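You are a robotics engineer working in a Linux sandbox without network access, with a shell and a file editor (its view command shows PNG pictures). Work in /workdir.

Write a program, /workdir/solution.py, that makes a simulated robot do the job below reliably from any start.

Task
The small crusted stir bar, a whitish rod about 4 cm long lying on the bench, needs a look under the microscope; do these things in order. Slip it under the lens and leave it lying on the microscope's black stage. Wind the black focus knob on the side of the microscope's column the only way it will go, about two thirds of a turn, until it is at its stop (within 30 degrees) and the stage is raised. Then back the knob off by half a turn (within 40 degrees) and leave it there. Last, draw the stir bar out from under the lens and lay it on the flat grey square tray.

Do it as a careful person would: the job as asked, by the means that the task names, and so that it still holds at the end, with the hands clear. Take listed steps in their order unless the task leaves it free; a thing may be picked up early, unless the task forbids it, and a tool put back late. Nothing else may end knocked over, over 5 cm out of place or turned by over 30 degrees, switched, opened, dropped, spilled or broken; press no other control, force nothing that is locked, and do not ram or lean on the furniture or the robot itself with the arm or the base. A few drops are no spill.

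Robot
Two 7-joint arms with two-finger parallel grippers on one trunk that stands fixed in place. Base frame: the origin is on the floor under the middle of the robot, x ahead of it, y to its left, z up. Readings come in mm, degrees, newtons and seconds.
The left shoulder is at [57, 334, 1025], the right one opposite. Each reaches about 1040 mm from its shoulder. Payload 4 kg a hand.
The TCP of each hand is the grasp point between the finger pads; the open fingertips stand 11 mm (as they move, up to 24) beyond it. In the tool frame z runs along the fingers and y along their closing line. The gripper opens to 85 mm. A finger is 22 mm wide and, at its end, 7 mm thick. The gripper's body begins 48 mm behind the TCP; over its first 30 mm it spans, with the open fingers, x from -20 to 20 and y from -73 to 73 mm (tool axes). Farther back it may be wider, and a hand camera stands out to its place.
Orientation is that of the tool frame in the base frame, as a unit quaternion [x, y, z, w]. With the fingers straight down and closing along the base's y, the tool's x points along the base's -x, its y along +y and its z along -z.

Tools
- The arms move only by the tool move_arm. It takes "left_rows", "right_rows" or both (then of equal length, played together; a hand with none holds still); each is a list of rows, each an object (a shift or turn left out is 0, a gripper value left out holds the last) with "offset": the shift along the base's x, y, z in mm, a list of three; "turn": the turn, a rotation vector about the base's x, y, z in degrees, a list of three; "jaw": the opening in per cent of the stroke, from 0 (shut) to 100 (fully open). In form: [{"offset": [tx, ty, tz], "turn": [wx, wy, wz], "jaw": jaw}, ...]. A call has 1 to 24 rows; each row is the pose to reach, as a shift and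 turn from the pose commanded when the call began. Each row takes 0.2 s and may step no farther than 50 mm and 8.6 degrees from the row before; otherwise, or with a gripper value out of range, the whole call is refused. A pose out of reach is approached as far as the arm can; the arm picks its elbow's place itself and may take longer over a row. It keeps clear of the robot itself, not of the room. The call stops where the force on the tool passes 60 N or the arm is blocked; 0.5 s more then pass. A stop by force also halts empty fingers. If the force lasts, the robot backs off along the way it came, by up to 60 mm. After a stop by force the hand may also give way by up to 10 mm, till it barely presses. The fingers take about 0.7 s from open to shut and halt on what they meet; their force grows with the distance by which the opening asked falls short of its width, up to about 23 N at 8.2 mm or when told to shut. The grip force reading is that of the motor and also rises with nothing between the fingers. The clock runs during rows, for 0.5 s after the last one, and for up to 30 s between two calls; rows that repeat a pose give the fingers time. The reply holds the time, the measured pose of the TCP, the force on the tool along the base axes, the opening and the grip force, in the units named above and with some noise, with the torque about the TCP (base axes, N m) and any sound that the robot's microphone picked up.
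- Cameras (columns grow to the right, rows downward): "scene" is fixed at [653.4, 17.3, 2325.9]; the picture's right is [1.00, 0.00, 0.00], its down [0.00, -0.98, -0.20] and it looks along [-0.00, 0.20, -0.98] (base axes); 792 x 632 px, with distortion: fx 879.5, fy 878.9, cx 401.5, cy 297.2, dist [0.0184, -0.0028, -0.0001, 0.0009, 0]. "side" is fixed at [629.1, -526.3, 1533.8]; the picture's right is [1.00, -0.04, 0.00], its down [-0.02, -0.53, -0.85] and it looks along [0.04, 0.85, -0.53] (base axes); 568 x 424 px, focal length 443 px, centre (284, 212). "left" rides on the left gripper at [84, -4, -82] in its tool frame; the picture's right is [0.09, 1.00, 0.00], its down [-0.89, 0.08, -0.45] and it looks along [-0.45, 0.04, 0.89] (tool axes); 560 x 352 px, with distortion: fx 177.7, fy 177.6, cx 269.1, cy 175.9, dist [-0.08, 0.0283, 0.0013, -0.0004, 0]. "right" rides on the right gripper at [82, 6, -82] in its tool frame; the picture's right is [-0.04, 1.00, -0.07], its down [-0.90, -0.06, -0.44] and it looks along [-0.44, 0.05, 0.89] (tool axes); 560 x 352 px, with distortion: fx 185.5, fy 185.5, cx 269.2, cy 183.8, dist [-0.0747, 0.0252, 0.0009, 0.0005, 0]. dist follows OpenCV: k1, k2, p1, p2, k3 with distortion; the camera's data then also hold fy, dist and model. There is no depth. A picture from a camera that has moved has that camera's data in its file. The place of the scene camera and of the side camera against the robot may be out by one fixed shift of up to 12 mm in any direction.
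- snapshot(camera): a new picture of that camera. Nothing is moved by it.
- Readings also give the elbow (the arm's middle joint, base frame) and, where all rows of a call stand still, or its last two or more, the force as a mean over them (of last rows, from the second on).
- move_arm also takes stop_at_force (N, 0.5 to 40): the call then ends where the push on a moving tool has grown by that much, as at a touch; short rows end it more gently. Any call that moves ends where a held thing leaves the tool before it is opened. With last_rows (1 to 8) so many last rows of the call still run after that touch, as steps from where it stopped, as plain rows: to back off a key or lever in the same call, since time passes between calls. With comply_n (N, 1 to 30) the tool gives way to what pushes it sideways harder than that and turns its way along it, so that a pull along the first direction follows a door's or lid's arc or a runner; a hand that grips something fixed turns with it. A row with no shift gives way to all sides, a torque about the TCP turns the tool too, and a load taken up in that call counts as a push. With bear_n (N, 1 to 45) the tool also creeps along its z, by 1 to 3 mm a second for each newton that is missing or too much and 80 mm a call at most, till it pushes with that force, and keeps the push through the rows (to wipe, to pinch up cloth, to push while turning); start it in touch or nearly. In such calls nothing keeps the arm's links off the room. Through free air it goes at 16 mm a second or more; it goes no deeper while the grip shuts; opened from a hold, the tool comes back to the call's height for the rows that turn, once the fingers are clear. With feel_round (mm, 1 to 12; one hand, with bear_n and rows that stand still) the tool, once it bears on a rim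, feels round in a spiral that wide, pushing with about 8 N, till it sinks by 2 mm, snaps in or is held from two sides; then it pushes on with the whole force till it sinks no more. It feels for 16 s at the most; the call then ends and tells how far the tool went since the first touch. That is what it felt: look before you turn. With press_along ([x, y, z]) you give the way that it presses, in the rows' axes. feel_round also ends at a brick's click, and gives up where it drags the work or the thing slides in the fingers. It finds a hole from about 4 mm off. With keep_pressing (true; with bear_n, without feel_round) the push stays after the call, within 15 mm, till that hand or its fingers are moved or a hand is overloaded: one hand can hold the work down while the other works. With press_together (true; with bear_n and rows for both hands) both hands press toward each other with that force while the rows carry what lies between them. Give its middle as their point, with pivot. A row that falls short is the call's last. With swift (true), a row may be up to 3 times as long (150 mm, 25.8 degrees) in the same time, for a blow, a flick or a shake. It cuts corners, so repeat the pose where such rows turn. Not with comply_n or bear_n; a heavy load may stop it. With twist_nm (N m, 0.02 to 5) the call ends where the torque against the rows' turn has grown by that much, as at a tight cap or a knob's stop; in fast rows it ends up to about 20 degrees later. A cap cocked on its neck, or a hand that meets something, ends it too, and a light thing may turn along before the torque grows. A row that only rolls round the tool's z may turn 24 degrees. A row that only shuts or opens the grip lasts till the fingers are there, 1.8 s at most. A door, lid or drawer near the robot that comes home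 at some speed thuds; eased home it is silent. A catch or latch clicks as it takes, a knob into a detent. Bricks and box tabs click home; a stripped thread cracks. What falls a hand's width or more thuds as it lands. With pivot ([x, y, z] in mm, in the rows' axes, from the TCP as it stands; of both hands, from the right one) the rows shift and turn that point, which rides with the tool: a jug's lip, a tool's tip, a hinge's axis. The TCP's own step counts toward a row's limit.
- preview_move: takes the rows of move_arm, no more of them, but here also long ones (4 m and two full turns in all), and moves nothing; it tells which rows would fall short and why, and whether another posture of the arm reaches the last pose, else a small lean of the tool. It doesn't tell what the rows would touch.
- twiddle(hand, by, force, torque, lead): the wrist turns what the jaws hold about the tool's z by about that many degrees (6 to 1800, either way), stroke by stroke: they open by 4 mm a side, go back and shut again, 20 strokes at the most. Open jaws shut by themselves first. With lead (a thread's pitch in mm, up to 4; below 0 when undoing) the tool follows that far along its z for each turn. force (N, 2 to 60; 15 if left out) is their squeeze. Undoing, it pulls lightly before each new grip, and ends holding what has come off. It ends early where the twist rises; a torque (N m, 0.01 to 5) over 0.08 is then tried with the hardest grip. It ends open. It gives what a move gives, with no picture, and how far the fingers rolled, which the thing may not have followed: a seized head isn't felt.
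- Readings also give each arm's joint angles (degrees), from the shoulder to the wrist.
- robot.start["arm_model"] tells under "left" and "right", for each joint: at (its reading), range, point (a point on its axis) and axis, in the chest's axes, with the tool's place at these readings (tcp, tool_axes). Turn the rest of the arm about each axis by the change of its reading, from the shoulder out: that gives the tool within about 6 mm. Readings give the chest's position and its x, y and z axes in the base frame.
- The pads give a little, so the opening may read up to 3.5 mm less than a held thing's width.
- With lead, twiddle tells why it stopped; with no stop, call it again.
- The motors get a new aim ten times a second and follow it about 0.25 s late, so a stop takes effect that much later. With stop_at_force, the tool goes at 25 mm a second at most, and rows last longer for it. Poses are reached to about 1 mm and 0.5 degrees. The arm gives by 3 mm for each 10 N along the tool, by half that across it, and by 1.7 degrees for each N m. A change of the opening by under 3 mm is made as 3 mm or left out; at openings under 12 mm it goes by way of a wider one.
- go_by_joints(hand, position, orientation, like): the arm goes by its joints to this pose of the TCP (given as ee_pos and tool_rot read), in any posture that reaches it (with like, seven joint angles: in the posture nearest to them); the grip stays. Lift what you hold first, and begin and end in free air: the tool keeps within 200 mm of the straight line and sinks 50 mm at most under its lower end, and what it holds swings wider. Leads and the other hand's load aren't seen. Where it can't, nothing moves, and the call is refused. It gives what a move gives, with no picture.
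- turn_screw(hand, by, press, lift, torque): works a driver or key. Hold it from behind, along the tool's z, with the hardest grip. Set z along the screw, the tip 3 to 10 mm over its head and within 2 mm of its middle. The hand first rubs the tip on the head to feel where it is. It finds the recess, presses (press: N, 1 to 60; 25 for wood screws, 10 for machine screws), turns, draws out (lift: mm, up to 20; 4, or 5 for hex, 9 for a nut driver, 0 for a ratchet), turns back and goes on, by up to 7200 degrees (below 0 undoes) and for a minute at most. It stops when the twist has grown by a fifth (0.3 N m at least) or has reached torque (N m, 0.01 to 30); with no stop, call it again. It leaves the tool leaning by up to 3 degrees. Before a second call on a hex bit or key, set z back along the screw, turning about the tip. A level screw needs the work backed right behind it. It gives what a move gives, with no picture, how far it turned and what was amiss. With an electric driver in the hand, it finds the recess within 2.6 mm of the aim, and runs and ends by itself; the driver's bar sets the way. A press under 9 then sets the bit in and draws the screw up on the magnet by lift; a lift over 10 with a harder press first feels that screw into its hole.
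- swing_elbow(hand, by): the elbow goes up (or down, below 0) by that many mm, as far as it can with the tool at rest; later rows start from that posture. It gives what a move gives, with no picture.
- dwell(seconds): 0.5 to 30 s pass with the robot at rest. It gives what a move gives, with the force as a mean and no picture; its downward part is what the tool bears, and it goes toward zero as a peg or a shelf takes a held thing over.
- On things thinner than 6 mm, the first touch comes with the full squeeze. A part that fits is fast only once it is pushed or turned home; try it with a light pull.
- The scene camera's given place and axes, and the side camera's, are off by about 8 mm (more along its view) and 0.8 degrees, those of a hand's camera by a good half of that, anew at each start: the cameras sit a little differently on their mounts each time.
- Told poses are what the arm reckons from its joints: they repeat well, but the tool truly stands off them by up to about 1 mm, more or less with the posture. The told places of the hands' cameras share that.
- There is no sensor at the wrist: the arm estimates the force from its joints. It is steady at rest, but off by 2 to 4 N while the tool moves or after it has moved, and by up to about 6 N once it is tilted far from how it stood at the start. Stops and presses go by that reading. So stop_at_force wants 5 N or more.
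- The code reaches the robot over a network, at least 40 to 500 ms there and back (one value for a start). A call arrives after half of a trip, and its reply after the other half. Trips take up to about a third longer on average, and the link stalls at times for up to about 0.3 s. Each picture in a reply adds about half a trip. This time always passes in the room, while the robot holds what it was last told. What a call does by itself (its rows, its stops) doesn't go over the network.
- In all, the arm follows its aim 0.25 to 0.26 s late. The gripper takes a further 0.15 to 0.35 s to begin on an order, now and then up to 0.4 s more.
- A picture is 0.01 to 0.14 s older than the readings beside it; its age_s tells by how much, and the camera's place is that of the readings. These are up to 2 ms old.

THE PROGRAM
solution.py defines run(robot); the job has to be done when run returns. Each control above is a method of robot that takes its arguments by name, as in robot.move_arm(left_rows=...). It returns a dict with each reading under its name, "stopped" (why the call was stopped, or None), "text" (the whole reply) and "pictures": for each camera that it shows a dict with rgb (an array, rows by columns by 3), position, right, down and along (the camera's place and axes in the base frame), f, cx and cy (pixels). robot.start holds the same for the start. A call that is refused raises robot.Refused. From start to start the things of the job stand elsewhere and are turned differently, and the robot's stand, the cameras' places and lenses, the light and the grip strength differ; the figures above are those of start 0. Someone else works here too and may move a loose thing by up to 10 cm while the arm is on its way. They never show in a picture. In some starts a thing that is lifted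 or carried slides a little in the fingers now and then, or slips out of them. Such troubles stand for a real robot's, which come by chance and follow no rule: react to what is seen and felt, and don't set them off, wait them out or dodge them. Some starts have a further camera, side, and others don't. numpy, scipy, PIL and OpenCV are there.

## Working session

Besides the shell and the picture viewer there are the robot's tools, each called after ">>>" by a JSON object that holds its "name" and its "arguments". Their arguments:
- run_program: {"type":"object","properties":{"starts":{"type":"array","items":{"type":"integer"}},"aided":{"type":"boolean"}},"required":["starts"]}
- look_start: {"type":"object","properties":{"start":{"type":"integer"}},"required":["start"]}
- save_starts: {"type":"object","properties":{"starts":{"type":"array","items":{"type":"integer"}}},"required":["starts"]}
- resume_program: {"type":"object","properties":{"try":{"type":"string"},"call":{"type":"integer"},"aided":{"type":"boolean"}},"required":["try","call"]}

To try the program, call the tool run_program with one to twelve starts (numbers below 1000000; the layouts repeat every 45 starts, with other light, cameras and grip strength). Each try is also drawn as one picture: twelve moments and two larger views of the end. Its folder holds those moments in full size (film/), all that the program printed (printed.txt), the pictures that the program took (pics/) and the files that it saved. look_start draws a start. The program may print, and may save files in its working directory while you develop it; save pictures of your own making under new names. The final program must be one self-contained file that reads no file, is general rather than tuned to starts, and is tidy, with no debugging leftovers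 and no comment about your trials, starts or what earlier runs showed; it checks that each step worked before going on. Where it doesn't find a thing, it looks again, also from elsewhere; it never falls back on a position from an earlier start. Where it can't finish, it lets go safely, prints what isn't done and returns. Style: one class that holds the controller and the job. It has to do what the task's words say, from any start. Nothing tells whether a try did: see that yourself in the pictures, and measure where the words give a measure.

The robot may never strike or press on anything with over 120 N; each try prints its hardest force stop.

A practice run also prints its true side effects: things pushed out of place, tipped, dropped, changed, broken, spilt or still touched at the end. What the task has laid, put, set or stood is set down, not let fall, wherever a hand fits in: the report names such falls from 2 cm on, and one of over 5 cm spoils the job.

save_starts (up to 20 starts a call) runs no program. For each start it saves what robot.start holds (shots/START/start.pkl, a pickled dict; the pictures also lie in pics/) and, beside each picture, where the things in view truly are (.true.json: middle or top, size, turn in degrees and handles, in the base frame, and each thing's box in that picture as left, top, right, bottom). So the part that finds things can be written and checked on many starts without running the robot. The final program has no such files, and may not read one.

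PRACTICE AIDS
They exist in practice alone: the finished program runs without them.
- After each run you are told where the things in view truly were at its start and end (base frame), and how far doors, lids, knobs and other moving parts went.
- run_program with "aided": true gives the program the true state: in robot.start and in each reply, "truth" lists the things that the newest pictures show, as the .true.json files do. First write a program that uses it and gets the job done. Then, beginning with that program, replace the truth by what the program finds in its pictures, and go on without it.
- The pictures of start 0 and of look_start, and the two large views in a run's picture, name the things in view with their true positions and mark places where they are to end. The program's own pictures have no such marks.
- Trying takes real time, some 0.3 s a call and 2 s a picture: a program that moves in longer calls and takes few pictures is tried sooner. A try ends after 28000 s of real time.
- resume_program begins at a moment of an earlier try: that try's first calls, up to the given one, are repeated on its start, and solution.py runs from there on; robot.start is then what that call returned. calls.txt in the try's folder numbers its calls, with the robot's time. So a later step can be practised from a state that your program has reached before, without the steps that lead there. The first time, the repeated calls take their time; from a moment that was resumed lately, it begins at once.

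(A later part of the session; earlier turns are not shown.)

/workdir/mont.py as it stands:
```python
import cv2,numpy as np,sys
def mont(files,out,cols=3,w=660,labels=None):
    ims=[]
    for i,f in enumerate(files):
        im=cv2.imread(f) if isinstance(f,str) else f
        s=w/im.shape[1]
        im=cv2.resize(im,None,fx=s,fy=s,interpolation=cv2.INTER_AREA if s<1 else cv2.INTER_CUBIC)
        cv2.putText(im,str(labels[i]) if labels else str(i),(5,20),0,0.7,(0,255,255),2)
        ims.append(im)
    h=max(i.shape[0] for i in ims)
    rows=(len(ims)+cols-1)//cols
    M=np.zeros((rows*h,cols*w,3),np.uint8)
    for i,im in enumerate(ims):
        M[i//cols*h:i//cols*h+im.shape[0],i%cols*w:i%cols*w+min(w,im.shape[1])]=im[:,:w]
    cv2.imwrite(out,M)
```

```bash
cd /workdir && sed -n 800,1250p main.py; cat hooks.py; cat tr.sh; cat lg.py
```

```text
                         and self.room(*pose, FULLY_OPEN)[0] > 30), None)
            if pose is None:
                return False
            self.travel(hand, *pose)
            self.set_jaws(hand, FULLY_OPEN)
            views.append(self.look(hand))
            bar = self.spot_bar(views[-1], place, 60 if lines else 160)
            if bar is None:
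                return False
            place, eye = bar[0], camera_pose(views[-1])[0] - BAR_WIDTH / 2 * UP
            lines.append((place, (eye - place) / (eye - place)[2]))
        apart, slant = np.subtract(*lines)
        height = -apart @ slant / (slant @ slant)
        self.bar = np.mean([foot + way * height * (height > 8) for foot, way in lines], axis=0), bar[1]
        self.map_clutter(views + [self.look("scene")])
        return True

    def inspect_stage(self):
        """Look for the bar on the stage, from in front of it."""
        hand = self.hand
        heading = self.choose_heading(self.scope[:3], (False, LOW_TILT))
        self.travel(hand, *self.approach(self.scope[:3], heading, (False, LOW_TILT))[0])
        self.set_jaws(hand, FULLY_OPEN)
        self.check_microscope(hand)
        bar = self.spot_bar(self.look(hand), self.scope[:3], 85)
        self.bar = bar if bar and self.is_on_stage(bar[0]) else None
        return self.bar is not None

    def likely_places(self):
        """Where the bar may be: where it last was, where the room's cameras show one, or anywhere."""
        if self.last_seen is not None:
            if np.linalg.norm(self.local(self.last_seen)[:2]) < 110:
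                yield self.scope[:3]
            yield self.on_bench(self.last_seen)
        self.take_overview()
        middle = self.point([0, -250, BAR_WIDTH / 2 - STAGE_HEIGHT])
        for view in [self.look(camera) for camera in self.room_cameras]:
            places = [place for _, place, _ in find_bars(view, middle, MAP_HALF, 2.0) if self.is_in_work_area(place)]
            yield from map(self.on_bench, places[:2])
        yield self.scope[:3]
        for x, y in ((0, -220), (-220, -150), (-170, -400), (100, -380), (-350, -330), (220, -130), (-200, 50)):
            yield self.point([x, y, -STAGE_HEIGHT])

    def find_bar(self):
        for place in self.likely_places():
            if self.inspect_stage() if self.is_on_stage(place) else self.inspect(place):
                return
        raise RuntimeError("the stir bar is nowhere to be seen")

    # ------------------------------------------------------------ handling the bar

    def approach(self, foot, heading, grip):
        """The tool's poses on its way to hold the bar at foot: far off, for a look, and just above."""
        by_ends, tilt = grip
        axes, ahead, slope = attitude(heading, tilt), direction(heading), np.tan(np.radians(tilt))
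        lead = (min(3.5 * slope, 22) - 3.5 / slope) / 2
        corner = axes @ [-11, 0, fingertip(BAR_LENGTH if by_ends else BAR_WIDTH)]
        tcp = foot - (lead if by_ends else max(lead, 4)) * ahead - corner
        way = ((110, 25), (42, 9), (0, 4.5)) if self.is_on_stage(foot) else ((20, 115), (10, 35), (0, 10))
        return [(tcp - back * ahead + height * UP, axes) for back, height in way]

    def awkwardness(self, foot, heading, grip):
        """A cost of holding the bar so, for strained joints and things in the way; inf if impossible."""
        opening, poses = (BAR_LENGTH if grip[0] else BAR_WIDTH) + 16, self.approach(foot, heading, grip)
        postures = [self.posture(self.hand, *pose) for pose in poses]
        if any(joints is None for joints in postures):
            return np.inf
        cloud = self.hand_cloud(*poses[2], opening)
        cloud[:, 2] += foot[2] - cloud[:, 2].min()
        rooms = [self.room(*pose, wide)[0] for pose, wide in zip(poses, (FULLY_OPEN, opening, opening))]
        rooms.append(gap(self.local(cloud), [body for name, body in MICROSCOPE.items() if name != "stage"]))
        if rooms[0] < 10 or min(rooms) < 2.5:
            return np.inf
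        strain = max((np.abs(np.abs(joints[3:]) - [75, 0, 0, 0]) - [50, 110, 85, 110]).clip(0).sum() for joints in postures)
        middle, heights = self.clutter
        cells = ((cloud - middle + MAP_HALF) / MAP_STEP).round().astype(int).clip(0, len(heights) - 1)
        hits = np.sum(cloud[:, 2] < middle[2] + heights[cells[:, 1], cells[:, 0]])
        return strain / 8 + 3 * np.sqrt(hits) + (not self.is_on_stage(foot)) * max(12 - min(rooms), 0) / 3

    def choose_heading(self, foot, grip):
        """The easiest heading of the hand for laying the bar at foot."""
        straight = heading_of(foot - self.shoulder(self.hand))
        front = self.scope[3] + 90 if self.is_on_stage(foot) else straight
        cost, heading = min((self.awkwardness(foot, heading, grip) + (wrap(heading - straight) / 60) ** 2
                             + (wrap(heading - front) / 35) ** 2, heading) for heading in front + np.arange(-90, 91, 5))
        if cost == np.inf:
            raise RuntimeError("there is no way to lay the stir bar there")
        return heading

    def choose_grip(self, for_lens):
        """The easiest heading and grip for taking the bar; only a low hand fits under the lens."""
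        foot, along = self.bar
        options = []
        for quarter, tilt, skew in itertools.product(range(4), (LOW_TILT, 45, 60, 75, 89), (0, -8, 8)):
            heading, grip = along + 90 * quarter + skew, (quarter % 2 == 1, tilt)
            cost = self.awkwardness(foot, heading, grip) + (6 + abs(skew)) * grip[0] + abs(skew) / 5
            options.append((cost + (tilt != LOW_TILT) * (2.5 if for_lens else 0.2), heading, grip))
        cost, heading, grip = min(options)
        if cost == np.inf:
            self.bar = None
            raise RuntimeError("there is no way to take hold of the stir bar")
        return heading, grip

    def touch_down(self, floor):
        """Lower the hand until it feels the surface at about this height, and ease off."""
        hand = self.hand
        for _ in range(3):
            tcp, axes = self.pose(hand)
            height = self.hand_cloud(tcp, axes, self.opening(hand))[:, 2].min() - floor
            felt = self.move(hand, tcp - (height + 10) * UP, axes, step=0.8, stop_at_force=6)
            if felt and height - (tcp - self.pose(hand)[0])[2] < 6:
                return
        raise RuntimeError("the fingers felt no surface where it should be")

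    def pick(self, for_lens):
        """Take the bar up from where it lies."""
        hand, (heading, grip) = self.hand, self.choose_grip(for_lens)
        (foot, along), self.bar, width = self.bar, None, BAR_LENGTH if grip[0] else BAR_WIDTH
        self.last_seen, poses = foot, self.approach(foot, heading, grip)
        self.travel(hand, *poses[0])
        self.set_jaws(hand, width + 16)
        self.enter(hand, *poses[1])
        seen = self.spot_bar(self.look(hand), foot, 45)
        if seen is None or np.linalg.norm(seen[0] - foot) > 9 or abs(wrap(seen[1] - along, 180)) > 12:
            raise RuntimeError("the stir bar isn't where it was")
        self.enter(hand, *self.approach(seen[0], heading + wrap(seen[1] - along, 180), grip)[2])
        self.way_back[hand].append(self.pose(hand))
        self.touch_down(foot[2])
        tcp, axes = self.pose(hand)
        self.move(hand, tcp + 0.8 * UP - (fingertip(width) - fingertip(width + 16)) * axes[2, 2] * -UP, axes)
        self.set_jaws(hand, 0)
        if abs(self.opening(hand) - width) > 3.5:
            self.set_jaws(hand, width + 16)
            raise RuntimeError("the fingers missed the stir bar")
        self.grip = grip
        self.withdraw(hand)

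    def lay(self, foot, heading):
        """Set the held bar down at foot, let go, and see where it lies."""
        hand, poses = self.hand, self.approach(foot, heading, self.grip)
        self.enter(hand, *poses[1])
        self.enter(hand, *poses[2])
        self.way_back[hand].append(self.pose(hand))
        self.touch_down(foot[2])
        tcp, axes = self.pose(hand)
        self.move(hand, tcp + 0.6 * UP, axes)
        self.grip, self.last_seen = None, foot
        self.set_jaws(hand, self.opening(hand) + 18)
        self.withdraw(hand, keep=1)
        self.bar = self.spot_bar(self.look(hand), foot, 45)
        self.withdraw(hand)

    def carry(self, foot):
        """Bring the held bar to the start of its way down to foot; gives the hand's heading."""
        heading = self.choose_heading(foot, self.grip)
        self.travel(self.hand, *self.approach(foot, heading, self.grip)[0])
        return heading

    def put_down(self):
        """Lay the bar, if held, on a free spot of the bench where a low hand can take it."""
        if self.grip is None:
            return
        here, shoulder, options = self.pose(self.hand)[0], self.shoulder(self.hand), []
        for bearing, distance, aside in itertools.product(range(-70, 41, 5), (600, 650, 700, 760), (-25, 0, 25)):
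            foot, along = self.on_bench(shoulder + distance * direction(bearing * HANDS[self.hand])), bearing * HANDS[self.hand] + aside
            if self.inset(foot) > 70 and np.linalg.norm(foot - self.tray[0]) > TRAY_SIDE:
                cost = self.awkwardness(foot, along, (False, LOW_TILT)) + np.linalg.norm(foot - here) / 400 + abs(aside) / 50
                for heading in (along - 90, along + 90) if self.grip[0] else (along,):
                    options.append((cost + self.awkwardness(foot, heading, self.grip), heading, *foot))
        cost, heading, *foot = min(options, default=(np.inf, None))
        if cost == np.inf:
            raise RuntimeError("there is no free spot for the stir bar")
        self.travel(self.hand, *self.approach(np.array(foot), heading, self.grip)[0])
        self.lay(np.array(foot), heading)

    def fetch(self, for_lens, is_there):
        """Get the bar into the hand, unless it is found to lie where it is wanted."""
        if self.grip is None:
            if self.bar is None:
                self.find_bar()
            if not is_there():
                self.pick(for_lens)
        return self.grip is not None

    def put_under_lens(self):
        def is_there():
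            return self.bar is not None and np.linalg.norm(self.local(self.bar[0])) < 8

        def advance():
            if self.fetch(True, is_there) and self.grip[1] == LOW_TILT:
                heading = self.carry(self.scope[:3])
                self.check_microscope(self.hand)
                self.lay(self.scope[:3], heading)
            self.put_down()
            return is_there()

        self.attempt(advance)

    def put_on_tray(self):
        def see_tray():
            if not any(map(self.spot_tray, map(self.look, [self.hand] + self.room_cameras))):
                self.travel(self.hand, *self.approach(self.scope[:3], self.scope[3] + 90, (False, LOW_TILT))[0])
                if not any(map(self.spot_tray, map(self.look, self.room_cameras))):
                    self.take_overview()

        def is_there():
            if self.bar is None or self.is_on_stage(self.bar[0]):
                return False
            see_tray()
            return np.linalg.norm(self.bar[0] - self.tray[0]) < (TRAY_SIDE - BAR_LENGTH) / 2 - 10

        def advance():
            if self.fetch(False, is_there):
                foot = self.tray[0]
                heading = self.carry(foot)
                above = self.pose(self.hand)[0]
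                see_tray()
                if np.linalg.norm(self.tray[0] - foot) + np.linalg.norm(self.pose(self.hand)[0] - above) > 20:
                    raise RuntimeError("the tray isn't where it was")
                self.lay(self.tray[0], heading)
            return is_there()

        self.take_overview()
        self.bar = None
        self.map_clutter([self.overview])
        self.attempt(advance)

    # ------------------------------------------------------------ the focus knob

    def knob_pose(self, turn, back=0.0):
        """The right tool's pose that pinches the knob's rim aslant, turned about the knob's axis."""
        c, s, _ = direction(self.slant)
        axes = turn_about(UP, self.scope[3]) @ turn_about([-1, 0, 0], turn) @ [[s, 0, -c], [c, 0, s], [0, -1, 0]]
        return self.point(KNOB) - axes @ [-6, 0, fingertip(KNOB_WIDTH) - 6 + back], axes

    def plan_strokes(self):
        """Choose the slant at which the hand can turn farthest about the knob's axis."""
        bodies = [body for name, body in MICROSCOPE.items() if name not in ("knob", "stem")] + [RAISED_STAGE]

        def fits(turn):
            pose = self.knob_pose(turn)
            return self.posture("right", *pose) is not None and all(
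                gap(self.local(self.hand_cloud(*pose, opening)), bodies) > 3 for opening in (KNOB_WIDTH, KNOB_OPENING))

        options = []
        for self.slant in range(16, 61, 3):
            runs = [list(run) for good, run in itertools.groupby(range(-16, 50, 4), fits) if good]
            options += [(run[-1] - run[0] - self.slant / 2, self.slant, run[0], run[-1]) for run in runs if len(run) > 3]
        if not options:
            raise RuntimeError("the focus knob is out of reach")
        _, self.slant, *self.sweep = max(options)

    def reach_knob(self):
        """Bring the open right hand round the knob."""
        if len(self.way_back["right"]) == 2:
            return
        self.park(["left"])
        if not self.survey("right"):
            raise RuntimeError("the right hand doesn't see the microscope well")
        self.plan_strokes()
        self.turn = np.mean(self.sweep)
        self.travel("right", *self.knob_pose(self.turn, 130))
        self.set_jaws("right", KNOB_OPENING)
        self.check_microscope("right")
        self.enter("right", *self.knob_pose(self.turn, 30))
        self.enter("right", *self.knob_pose(self.turn))

    def pointer(self):
        return read_pointer(self.look("right"), self.scope[:3], turn_about(UP, self.scope[3]))

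    def stroke(self, angle):
        """Pinch the knob, turn it by up to this angle and let go; gives what was tried and what it made."""
        low, high = self.sweep
        angle = np.clip(angle, low - high, high - low)
        begin, axis = (low + high - angle) / 2, -direction(self.scope[3])
        self.set_jaws("right", KNOB_OPENING)
        turns = np.linspace(self.turn, begin, int(abs(begin - self.turn) / 5) + 2)
        if self.follow("right", [self.knob_pose(turn) for turn in turns[1:]]):
            raise RuntimeError("the right hand was held up at the knob")
        self.turn, before = begin, self.pointer()
        self.set_jaws("right", 0)
        if abs(self.opening("right") - KNOB_WIDTH) > 6:
            raise RuntimeError("the fingers missed the knob")
        (tcp, axes), knob = self.pose("right"), self.point(KNOB)
        turns = [turn_about(axis, part) for part in np.linspace(0, angle, int(abs(angle) / 3) + 3)[1:]]
        self.follow("right", [(knob + turn @ (tcp - knob), turn @ axes) for turn in turns], twist_nm=0.7)
        made = turn_vector(self.pose("right")[1] @ axes.T) @ axis
        self.turn += made
        self.set_jaws("right", KNOB_OPENING)
        after = self.pointer()
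        return angle, made if None in (before, after) else wrap(after - before)

    def work_knob(self, next_angle):
        """Turn the knob stroke by stroke for as long as next_angle asks for one."""
        def advance():
            try:
                self.reach_knob()
                for _ in range(40):
                    angle = next_angle()
                    if angle is None:
                        return True
                    tried, made = self.stroke(angle)
                    self.wound, self.stalled = self.wound + made, abs(made) < 0.3 * abs(tried)
                raise RuntimeError("the knob doesn't follow the hand")
            except RuntimeError:
                self.set_jaws("right", KNOB_OPENING)
                self.withdraw("right")
                raise

        self.attempt(advance)

    def wind_knob(self):
        self.wound, self.stalled = 0.0, False
        self.work_knob(lambda: None if self.stalled else max(KNOB_RANGE - 6 - self.wound, 14))

    def back_knob_off(self):
        goal = self.wound - 180
        self.work_knob(lambda: goal - self.wound if abs(goal - self.wound) > 8 else None)


def run(robot):
    StirBarJob(robot).run()


# ======================= development hooks
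import pickle, time, sys, traceback
np.set_printoptions(precision=1, suppress=True, linewidth=220)
_LOG = []; _TRUTH = {}; _LINES = []; _print = print
def _say(*a): _LINES.append(' '.join(map(str, a)))
def print(*a):
    _say('##', *a)
    if a[0] != 'Done:' or 'tray' in a[1] and 'lay' in a[1]: _print(*a)
def _upd(rep):
    tr = rep.get('truth')
    if tr:
        if isinstance(tr, dict): tr = tr.get('things', [])
        for t in tr: _TRUTH[t['name']] = t
def _who():
    names = [f.name for f in traceback.extract_stack() if not f.name.startswith(('_', '<'))]
    names = names[len(names) - 1 - names[::-1].index('run') + 1:] if 'run' in names else names
    return '/'.join(n for n in names if n not in ('attempt', 'advance', 'follow', 'fetch', 'work_knob'))
_call0 = StirBarJob.call
def _call(self, control, **a):
    try:
        return _call0(self, control, **a)
    finally:
        r = self.readings; _upd(r)
        if control not in ('snapshot', 'dwell'):
            h = a.get('hand') or ('left' if 'left_rows' in a else 'right')
            extra = ''
            if 'like' in a: extra = ' dq %.0f' % np.abs(self.joints(h) - a['like']).max()
            tail = r['text'].split('chest axes')[-1].split('\n', 1)[1:]
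            _say('  %5.1f %s %s' % (r['t'], h[0], _who()), self.pose(h)[0], 'F', np.array(r[h + '_contact_force']), 'T', np.round(r[h + '_ft_torque'], 2).tolist(), 'w', r[h + '_gripper_width'],
                  'q', self.joints(h).round().astype(int), 'ez %d' % r[h + '_elbow'][2], extra, (r['stopped'] or (tail[0] if tail and 'truth' not in tail[0] else ''))[:110])
StirBarJob.call = _call
_look0 = StirBarJob.look
def _look(self, camera):
    v = _look0(self, camera)
    _LOG.append(dict(tag=_who(), cam=camera, view={k: (x.copy() if isinstance(x, np.ndarray) else x) for k, x in v.items() if k not in ('colour', 'grey', 'clear')},
                     clear=v['clear'].astype(bool), scope=None if self.scope is None else self.scope.copy(), truth=dict(_TRUTH), t=self.readings['t'],
                     state={k: x for k, x in self.readings.items() if k not in ('pictures', 'text', 'truth')}))
    _say('  look', len(_LOG) - 1, camera, _who())
    return v
StirBarJob.look = _look
def _trace(name, show, owner=None):
    f = getattr(owner, name) if owner else globals()[name]
    def _g(*a, **k):
        t0 = time.process_time(); out = f(*a, **k); _say('  ' + name, show(a, out), '(%.1fs)' % (time.process_time() - t0)); return out
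    if owner: setattr(owner, name, _g)
    else: globals()[name] = _g
_trace('fit_microscope', lambda a, o: f'{len(a[0])} {o[0]} share {o[1]:.2f} mount {a[0][0]["mount"]}')
_trace('find_bars', lambda a, o: [(round(float(b[0]), 2), b[1].round(1).tolist(), round(b[2])) for b in o[:3]])
_trace('find_trays', lambda a, o: [(round(float(b[0]), 2), b[1].round().tolist(), round(b[2])) for b in o[:3]])
_trace('read_pointer', lambda a, o: (o, _TRUTH.get('microscope focus knob', {}).get('now')))
_trace('choose_grip', lambda a, o: o, StirBarJob)
_trace('choose_heading', lambda a, o: o, StirBarJob)
_trace('plan_strokes', lambda a, o: (a[0].slant, a[0].sweep), StirBarJob)
_trace('stroke', lambda a, o: o, StirBarJob)
_MAPS = []
_trace('map_clutter', lambda a, o: (_MAPS.append(a[0].clutter), a[0].bar)[1], StirBarJob)
def run(robot):
    _upd(robot.start)
    try:
        job = StirBarJob(robot)
        EXPERIMENT(job) if 'EXPERIMENT' in globals() else job.run()
    finally:
        for e in _LOG: e['view']['rgb'] = cv2.imencode('.png', e['view']['rgb'])[1]; e['clear'] = cv2.imencode('.png', e['clear'].astype(np.uint8))[1]
        open('trace.txt', 'w').write('\n'.join(_LINES) + '\n')
        pickle.dump(dict(log=_LOG, maps=_MAPS), open('log.pkl', 'wb'))
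#!/bin/bash
sed 's/put_under_lens\///; s/put_on_tray\///; s/wind_knob\///; s/back_knob_off\///; s/  */ /g; s/ T \[[^]]*\]//; s/\[ /[/g; s/ ([0-9.]*s)//; s/np.float64//g' runs/$1/trace.txt | cut -c1-${2:-190}
import pickle,cv2,numpy as np,main
from main import *
from mont import mont
np.set_printoptions(precision=2,suppress=True,linewidth=200)
def log(run):
    D=pickle.load(open(f'/workdir/runs/{run}/log.pkl','rb'))
    for e in D['log']:
        v=e['view'];v['rgb']=cv2.imdecode(v['rgb'],1);v['clear']=cv2.imdecode(e['clear'],0).astype(np.float32)
        v['colour']=neutral_colours(v['rgb']);v['grey']=v['colour'].mean(2)
    return D['log']
def maps(run): return pickle.load(open(f'/workdir/runs/{run}/log.pkl','rb'))['maps']
def pic(v,k=1,gamma=.7,mask=True):
    im=(255*(v['rgb'][...,::-1]/255.)**gamma).astype(np.uint8);im=cv2.resize(im,None,fx=k,fy=k,interpolation=cv2.INTER_CUBIC)
    if mask:
        c,_=cv2.findContours(cv2.resize(v['clear'],None,fx=k,fy=k).astype(np.uint8),cv2.RETR_LIST,cv2.CHAIN_APPROX_NONE);cv2.drawContours(im,c,-1,(255,128,0),1)
    return im
def dots(im,px,k,col=(0,0,255),r=1):
    for p in px: cv2.circle(im,tuple(((p+.5)*k-.5).round().astype(int).tolist()),r,col,-1)
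def sheet(run,idx,cols=3,w=660,flip=True):
    L=log(run);ims=[]
    for i in idx:
        im=pic(L[i]['view'],2)
        ims.append(im[::-1,::-1].copy() if False else im)
    mont(ims,'my/v.png',cols,w,[f"{i} {L[i]['tag'][-30:]}" for i in idx])
```

```bash
cd /workdir; ls runs; cat t5.py; cat tab.py; cat geo.py; cat mont.py; ls runs/009* | head -50
```

```text
004_start0
005_start4
006_start0
006_start16
006_start4
006_start6
007_start1
007_start12
007_start25
007_start6
008_start4
009_start11
009_start19
009_start25
009_start6
from main import *
from geo import load,truth
import types,time
np.set_printoptions(precision=1,suppress=True,linewidth=200)
def job_for(s):
    st=load(s);t=truth(s);j=StirBarJob(types.SimpleNamespace(start=st))
    j.scope=np.append(t['microscope stage']['top'],t['microscope stage']['yaw']);return j,st,t
if __name__=='__main__':
  for s in range(45):
    j,st,t=job_for(s);t0=time.time();j.plan_strokes()
    p=j.knob_pose(np.mean(j.sweep));q=j.posture('right',*p);r=j.reckon('right',q)
    before = j.point([0, -300, 0])
    print(s,j.slant,j.sweep,q,r[0]-p[0],turn_vector(r[1]@p[1].T),[round(np.linalg.norm(before-j.shoulder(h))) for h in HANDS],'%.1f'%(time.time()-t0))
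import json,glob,pickle,os,sys
def truth(s):
    th={}
    for f in sorted(glob.glob(f'/workdir/shots/{s}/pics/*.true.json')):
        for t in json.load(open(f))['things']: th[t['name']]=t
    return th
if __name__=='__main__':
  for s in sorted(int(x) for x in os.listdir('shots')):
    th=truth(s)
    st=pickle.load(open(f'shots/{s}/start.pkl','rb'))
    b=th.get('crusted stir bar'); g=th.get('microscope stage'); k=th.get('microscope focus knob'); t=th.get('slide tray')
    print(s,'B',b and (b['centre'],b['size'],b['yaw'],b['foot_top_z'][0]),'S',g and (g['top'],g['size'],g['yaw']),'K',k and (k['centre'],k['axis'][:2],k['now'],k['shut_open']),'T',t and (t.get('top',t.get('centre')),t['size'],t['yaw']))
import numpy as np,cv2,pickle,json
from tab import truth
def load(s): return pickle.load(open(f'/workdir/shots/{s}/start.pkl','rb'))
def proj(c,P):
    P=np.asarray(P,float); d=P-np.array(c['position'])
    x=d@np.array(c['right']);y=d@np.array(c['down']);z=d@np.array(c['along'])
    x=x/z;y=y/z
    if 'dist' in c:
        k1,k2,p1,p2,k3=c['dist'];r=x*x+y*y;g=1+k1*r+k2*r*r+k3*r**3
        x,y=x*g+2*p1*x*y+p2*(r+2*x*x),y*g+p1*(r+2*y*y)+2*p2*x*y
    return np.stack([c['cx']+c['f']*x,c['cy']+c.get('fy',c['f'])*y],-1)
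def ray(c,uv):
    uv=np.asarray(uv,float)
    xd=(uv[...,0]-c['cx'])/c['f'];yd=(uv[...,1]-c['cy'])/c.get('fy',c['f'])
    x,y=xd.copy(),yd.copy()
    if 'dist' in c:
        k1,k2,p1,p2,k3=c['dist']
        for _ in range(30):
            r=x*x+y*y;g=1+k1*r+k2*r*r+k3*r**3
            x,y=(xd-2*p1*x*y-p2*(r+2*x*x))/g,(yd-p1*(r+2*y*y)-2*p2*x*y)/g
    d=x[...,None]*np.array(c['right'])+y[...,None]*np.array(c['down'])+np.array(c['along'])
    return d/np.linalg.norm(d,axis=-1,keepdims=True)
import cv2,numpy as np,sys
def mont(files,out,cols=3,w=660,labels=None):
    ims=[]
    for i,f in enumerate(files):
        im=cv2.imread(f) if isinstance(f,str) else f
        s=w/im.shape[1]
        im=cv2.resize(im,None,fx=s,fy=s,interpolation=cv2.INTER_AREA if s<1 else cv2.INTER_CUBIC)
        cv2.putText(im,str(labels[i]) if labels else str(i),(5,20),0,0.7,(0,255,255),2)
        ims.append(im)
    h=max(i.shape[0] for i in ims)
    rows=(len(ims)+cols-1)//cols
    M=np.zeros((rows*h,cols*w,3),np.uint8)
    for i,im in enumerate(ims):
        M[i//cols*h:i//cols*h+im.shape[0],i%cols*w:i%cols*w+min(w,im.shape[1])]=im[:,:w]
    cv2.imwrite(out,M)
runs/009_start11:
calls.txt
film
film.png
log.pkl
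pics
printed.txt
solution.py
trace.txt

runs/009_start19:
calls.txt
film
film.png
log.pkl
pics
printed.txt
solution.py
trace.txt

runs/009_start25:
calls.txt
film
film.png
log.pkl
pics
printed.txt
solution.py
trace.txt

runs/009_start6:
calls.txt
film
film.png
log.pkl
pics
printed.txt
solution.py
trace.txt
```

View /workdir/start0/pics/000_scene.png

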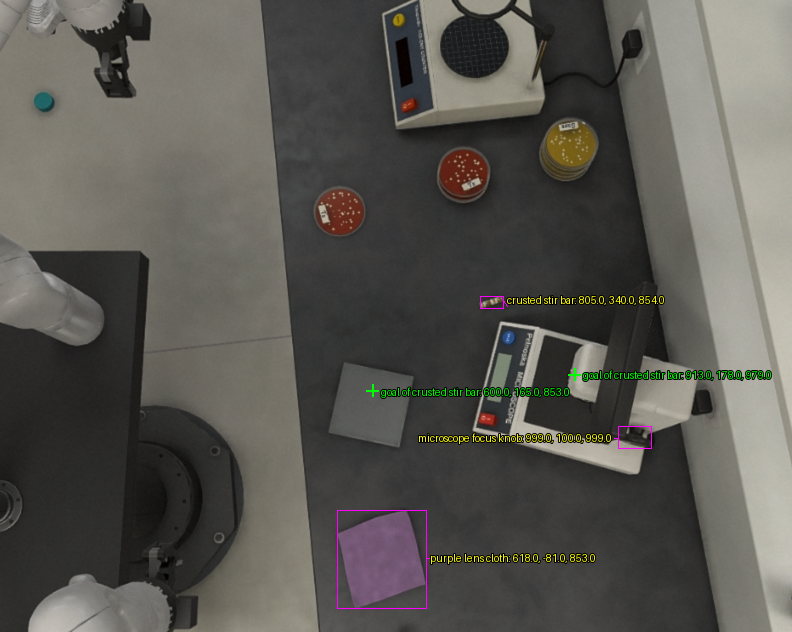

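```bash
cd /workdir && ./tr.sh 009_start6 170 | head -90
```

```text
 3.0 l get_bearings/find_microscope/park/travel [485.9 250. 1150.9] F [0.4 -1. 0.4] w 85.0 q [12 13 3 73 -1 90 89] ez 1435 dq 2 
 6.1 l get_bearings/find_microscope/park/travel [404.6 506.4 1158.1] F [0. -0.5 -1.5] w 85.0 q [-19 2 9 84 -1 83 45] ez 1445 dq 9 
 9.2 l get_bearings/find_microscope/park/travel [203.6 637.8 1155.1] F [-0.6 -0.8 -1.3] w 85.0 q [-63 -8 2 95 1 77 -1] ez 1441 dq 2 
 13.8 r get_bearings/find_microscope/park/travel [329.2 -579.4 1143.1] F [1.2 -0.5 1.1] w 85.0 q [-19 1 28 88 -3 84 -77] ez 1444 dq 10 
 18.5 r get_bearings/find_microscope/park/travel [203.5 -638.5 1154.5] F [0.7 0.4 0.5] w 85.0 q [-62 -7 2 95 0 77 0] ez 1442 dq 3 
 look 0 scene get_bearings/find_microscope/vantages
 fit_microscope 1 [729.2 -637.2 992.3 -158.4] share 0.96 mount [0. 0. 0. 0. 0. 0.]
 fit_microscope 1 [729.2 -637.2 992.3 -158.4] share 0.96 mount [0. 0. 0. 0. 0. 0.]
 22.9 r get_bearings/survey/travel [382.4 -632.1 1088.7] F [2.3 0.2 0.6] w 85.0 q [-20 14 1 91 33 77 -60] ez 1432 dq 0 
 27.6 r get_bearings/survey/travel [633.4 -395.3 1052.4] F [0.6 1. 0.4] w 85.0 q [21 36 -1 87 66 76 -119] ez 1367 dq 1 
 look 1 right get_bearings/survey
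 fit_microscope 1 [710.8 -626.5 975.3 -158.5] share 0.90 mount [0. 0. 0. 0. 0. 0.]
 fit_microscope 1 [710.8 -626.5 975.3 -158.5] share 0.90 mount [0. 0. 0. 0. 0. 0.]
 fit_microscope 1 [723.2 -660. 978.6 -156.9] share 0.21 mount [0. 0. 0. 0. 0. 0.]
 33.1 r get_bearings/survey/travel [663.8 -178.5 1025.6] F [-1. -0.8 0.9] w 85.0 q [21 25 0 89 24 38 -91] ez 1407 dq 1 
 36.1 r get_bearings/survey/travel [754.5 -70.9 1126.4] F [-2.2 0. 3.4] w 85.0 q [19 26 -1 90 -14 1 -67] ez 1404 dq 4 
 39.0 r get_bearings/survey/travel [798.3 -239. 1208.5] F [-1. 0.2 2.4] w 85.0 q [20 27 1 92 -60 -36 -35] ez 1400 dq 1 
 41.9 r get_bearings/survey/travel [637.3 -440. 1025.4] F [1. 2.1 0.3] w 85.0 q [20 40 2 94 -104 -74 -6] ez 1347 dq 2 
 look 2 right get_bearings/survey
 46.0 r get_bearings/survey/travel [644.9 -458.6 984.9] F [2.4 2.4 0.4] w 85.0 q [20 56 2 96 -88 -87 28] ez 1261 dq 2 
 look 3 right get_bearings/survey
 52.5 r get_bearings/survey/travel [637. -440.9 1024.9] F [1.4 1.5 0.5] w 85.0 q [18 40 0 94 -103 -74 113] ez 1348 dq 0 
 look 4 right get_bearings/survey
 fit_microscope 4 [709.9 -622.9 975.1 -157.7] share 0.92 mount [-0.5 1.6 -2.1 -0.3 0.1 -0.6]
 57.7 r get_bearings/park/travel [660.6 -545.6 1402.1] F [-0.8 2. 0.2] w 85.0 q [-6 4 3 94 -69 -23 76] ez 1445 dq 4 
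 61.0 r get_bearings/park/travel [518.4 -577.5 1393.7] F [-0.2 0.7 1.7] w 85.0 q [-38 -12 -1 95 -35 26 38] ez 1437 dq 1 
 64.4 r get_bearings/park/travel [203.5 -638.5 1155.1] F [0.9 -0.2 0.9] w 85.0 q [-64 -8 1 95 0 77 0] ez 1442 dq 2 
 look 5 scene get_bearings
 fit_microscope 1 [709.9 -622.9 975.1 -157.7] share 0.98 mount [2.2 10.2 10.2 -0.4 1. -0.5]
 look 6 side get_bearings
 fit_microscope 1 [709.9 -622.9 975.1 -157.7] share 0.82 mount [-5.8 0.9 10.5 -0.1 -0.3 0.4]
 look 7 scene get_bearings/take_overview
 find_trays [(1.0, [444.0, -455.0, 849.0], 60)]
## Done: find the microscope and the tray
 look 8 scene find_bar/likely_places/take_overview
 find_trays [(1.0, [444.0, -455.0, 849.0], 60)]
 look 9 scene find_bar/likely_places
 look 10 side find_bar/likely_places
 find_bars [(1.15, [625.1, -222.3, 849.1], 126), (0.89, [1200.7, -276.6, 849.1], 177), (0.87, [1175.7, -972.3, 849.1], 178)]
 69.5 r find_bar/inspect/travel [433.8 -538.8 1099.6] F [-0.2 0.1 2.4] w 85.0 q [-45 1 -13 100 -3 57 7] ez 1445 dq 14 
 72.4 r find_bar/inspect/travel [556.6 -290.7 1044.5] F [-1.5 -0.6 1.3] w 85.0 q [-2 8 -4 106 -7 37 13] ez 1441 dq 4 
 look 11 right find_bar/inspect
 find_bars [(1.14, [625.3, -223.1, 849.1], 126), (0.36, [713.7, -180.1, 849.1], 67), (0.25, [709.5, -188.4, 849.1], -136)]
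 76.2 r find_bar/inspect/travel [536.5 -183.9 1044.7] F [-0.9 -1.2 1.5] w 85.0 q [19 8 -1 106 7 37 -13] ez 1440 dq 1 
 look 12 right find_bar/inspect
 find_bars [(1.15, [625.5, -223.8, 849.1], 126)]
 look 13 scene find_bar/inspect
 map_clutter (array([625.4, -223.5, 845.1]), 125.65278594790117)
 choose_grip (313.6527859479012, (False, 28.0))
 81.3 r pick/travel [646.2 -20. 1096.6] F [-3.4 0.5 2.2] w 85.0 q [27 18 -1 103 -21 2 -4] ez 1424 dq 11 
 84.7 r pick/travel [710.8 -68.1 1083.6] F [-2. 0.7 1.8] w 85.0 q [37 29 2 100 -71 -34 27] ez 1393 dq 2 
 87.5 r pick/travel [597.6 -194.4 981.4] F [0.3 0.5 1.9] w 85.0 q [43 39 -1 97 -110 -70 47] ez 1353 dq 1 
 89.1 r pick/set_jaws [597.5 -194.3 981.4] F [0.5 0.6 1.9] w 23.8 q [43 39 -1 97 -110 -70 47] ez 1353 
 93.2 r pick/enter/move [604.2 -201.8 900.9] F [-0.3 1. 1.9] w 23.8 q [43 48 1 99 -105 -66 37] ez 1308 
 look 14 right pick
 find_bars [(1.17, [624.8, -223.5, 849.1], 126)]
 96.4 r pick/enter/move [611.3 -208.9 876.3] F [0.5 1.8 1.6] w 23.8 q [42 50 1 99 -104 -64 34] ez 1293 
 100.8 r pick/touch_down/move [610.8 -208.2 865.3] F [-0.4 1.1 2.9] w 23.8 q [42 52 2 99 -104 -64 33] ez 1285 stopped in row 18 (right hand): the force on the tool change
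 101.6 r pick/move [610.8 -208.2 865.3] F [-0.6 1. 2.3] w 23.8 q [42 52 2 99 -104 -64 33] ez 1285 
 102.9 r pick/set_jaws [610.7 -208.2 865.4] F [-0.7 1.2 2.6] w 8.6 q [42 52 2 99 -104 -64 33] ez 1284 
 103.9 r pick/withdraw/move [611.2 -208.9 876.4] F [-0.4 2.4 1.1] w 8.6 q [42 50 1 99 -104 -64 34] ez 1293 
 105.4 r pick/withdraw/move [604.2 -201.1 902.1] F [0. 1.7 1.5] w 8.6 q [43 48 1 99 -106 -66 37] ez 1309 
 108.0 r pick/withdraw/move [597.7 -195. 981.3] F [-0.8 0.5 1.3] w 8.6 q [43 39 -1 97 -110 -70 47] ez 1353 
 choose_heading -57.69845067139147
 110.7 r carry/travel [639.7 -513.2 1020.8] F [0.2 1.7 1.6] w 8.6 q [7 30 1 105 -94 -52 53] ez 1388 dq 1 
 look 15 right check_microscope
 fit_microscope 1 [709.5 -623.4 975.6 -157.8] share 0.85 mount [-0.5 1.6 -2.1 -0.3 0.1 -0.6]
 115.7 r lay/enter/move [676.7 -570.8 1005.8] F [-0.8 1. 2. ] w 8.6 q [1 35 3 98 -92 -46 55] ez 1368 
 118.1 r lay/enter/move [698.9 -605.4 999.9] F [0.9 2. 1.1] w 8.6 q [-3 38 4 94 -90 -42 57] ez 1355 
 121.6 r lay/touch_down/move [698.9 -605. 995.4] F [1.3 1.9 2. ] w 8.6 q [-2 39 5 94 -89 -42 56] ez 1352 stopped in row 14 (right hand): the force on the tool changed by 
 122.4 r lay/move [698.8 -605. 995.4] F [1.4 2.1 2. ] w 8.6 q [-2 39 5 94 -89 -42 56] ez 1352 
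 123.7 r lay/set_jaws [698.8 -605. 995.3] F [0.9 1.6 1.2] w 26.5 q [-2 39 4 94 -90 -42 57] ez 1352 
 124.6 r lay/withdraw/move [698.6 -605.1 1000. ] F [0.2 1.7 0.8] w 26.5 q [-2 38 4 94 -90 -42 57] ez 1354 
 126.4 r lay/withdraw/move [676.8 -570.7 1006.7] F [1.3 1.2 0.4] w 26.5 q [1 35 4 98 -92 -46 55] ez 1368 
 look 16 right lay
 find_bars [(1.16, [710.3, -622.9, 979.1], 122)]
 130.3 r lay/withdraw/move [640. -512.1 1020.2] F [1.3 1.1 1.6] w 26.5 q [7 30 2 105 -94 -52 53] ez 1387 
## Done: lay the stir bar under the lens
 132.3 r reach_knob/survey/travel [610.9 -381.3 1034.5] F [1.4 0.6 1.1] w 26.5 q [24 35 -1 93 -113 -75 55] ez 1369 dq 1 
 look 17 right reach_knob/survey
 fit_microscope 1 [709.8 -623.8 975.2 -157.7] share 0.91 mount [-0.5 1.6 -2.1 -0.3 0.1 -0.6]
 fit_microscope 1 [709.8 -623.8 975.2 -157.7] share 0.91 mount [-0.5 1.6 -2.1 -0.3 0.1 -0.6]
 fit_microscope 1 [709.8 -623.8 975.2 -157.7] share 0.91 mount [-0.5 1.6 -2.1 -0.3 0.1 -0.6]
 137.9 r reach_knob/survey/travel [634.2 -438.4 1025.1] F [1. 2. 1.9] w 26.5 q [20 39 2 95 -103 -73 -7] ez 1351 dq 2 
 look 18 right reach_knob/survey
 141.9 r reach_knob/survey/travel [641.5 -457.2 985.3] F [0.9 1.7 0.3] w 26.5 q [20 55 2 97 -88 -87 28] ez 1264 dq 2 
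 look 19 right reach_knob/survey
 148.5 r reach_knob/survey/travel [634.1 -438.4 1025.2] F [2. 1.8 0.2] w 26.5 q [18 39 -1 95 -102 -74 113] ez 1349 dq 1 
 look 20 right reach_knob/survey
 fit_microscope 4 [710.5 -623.9 974.5 -157.5] share 0.93 mount [-0.7 1.4 -0.8 -0.3 0. -0.8]
```

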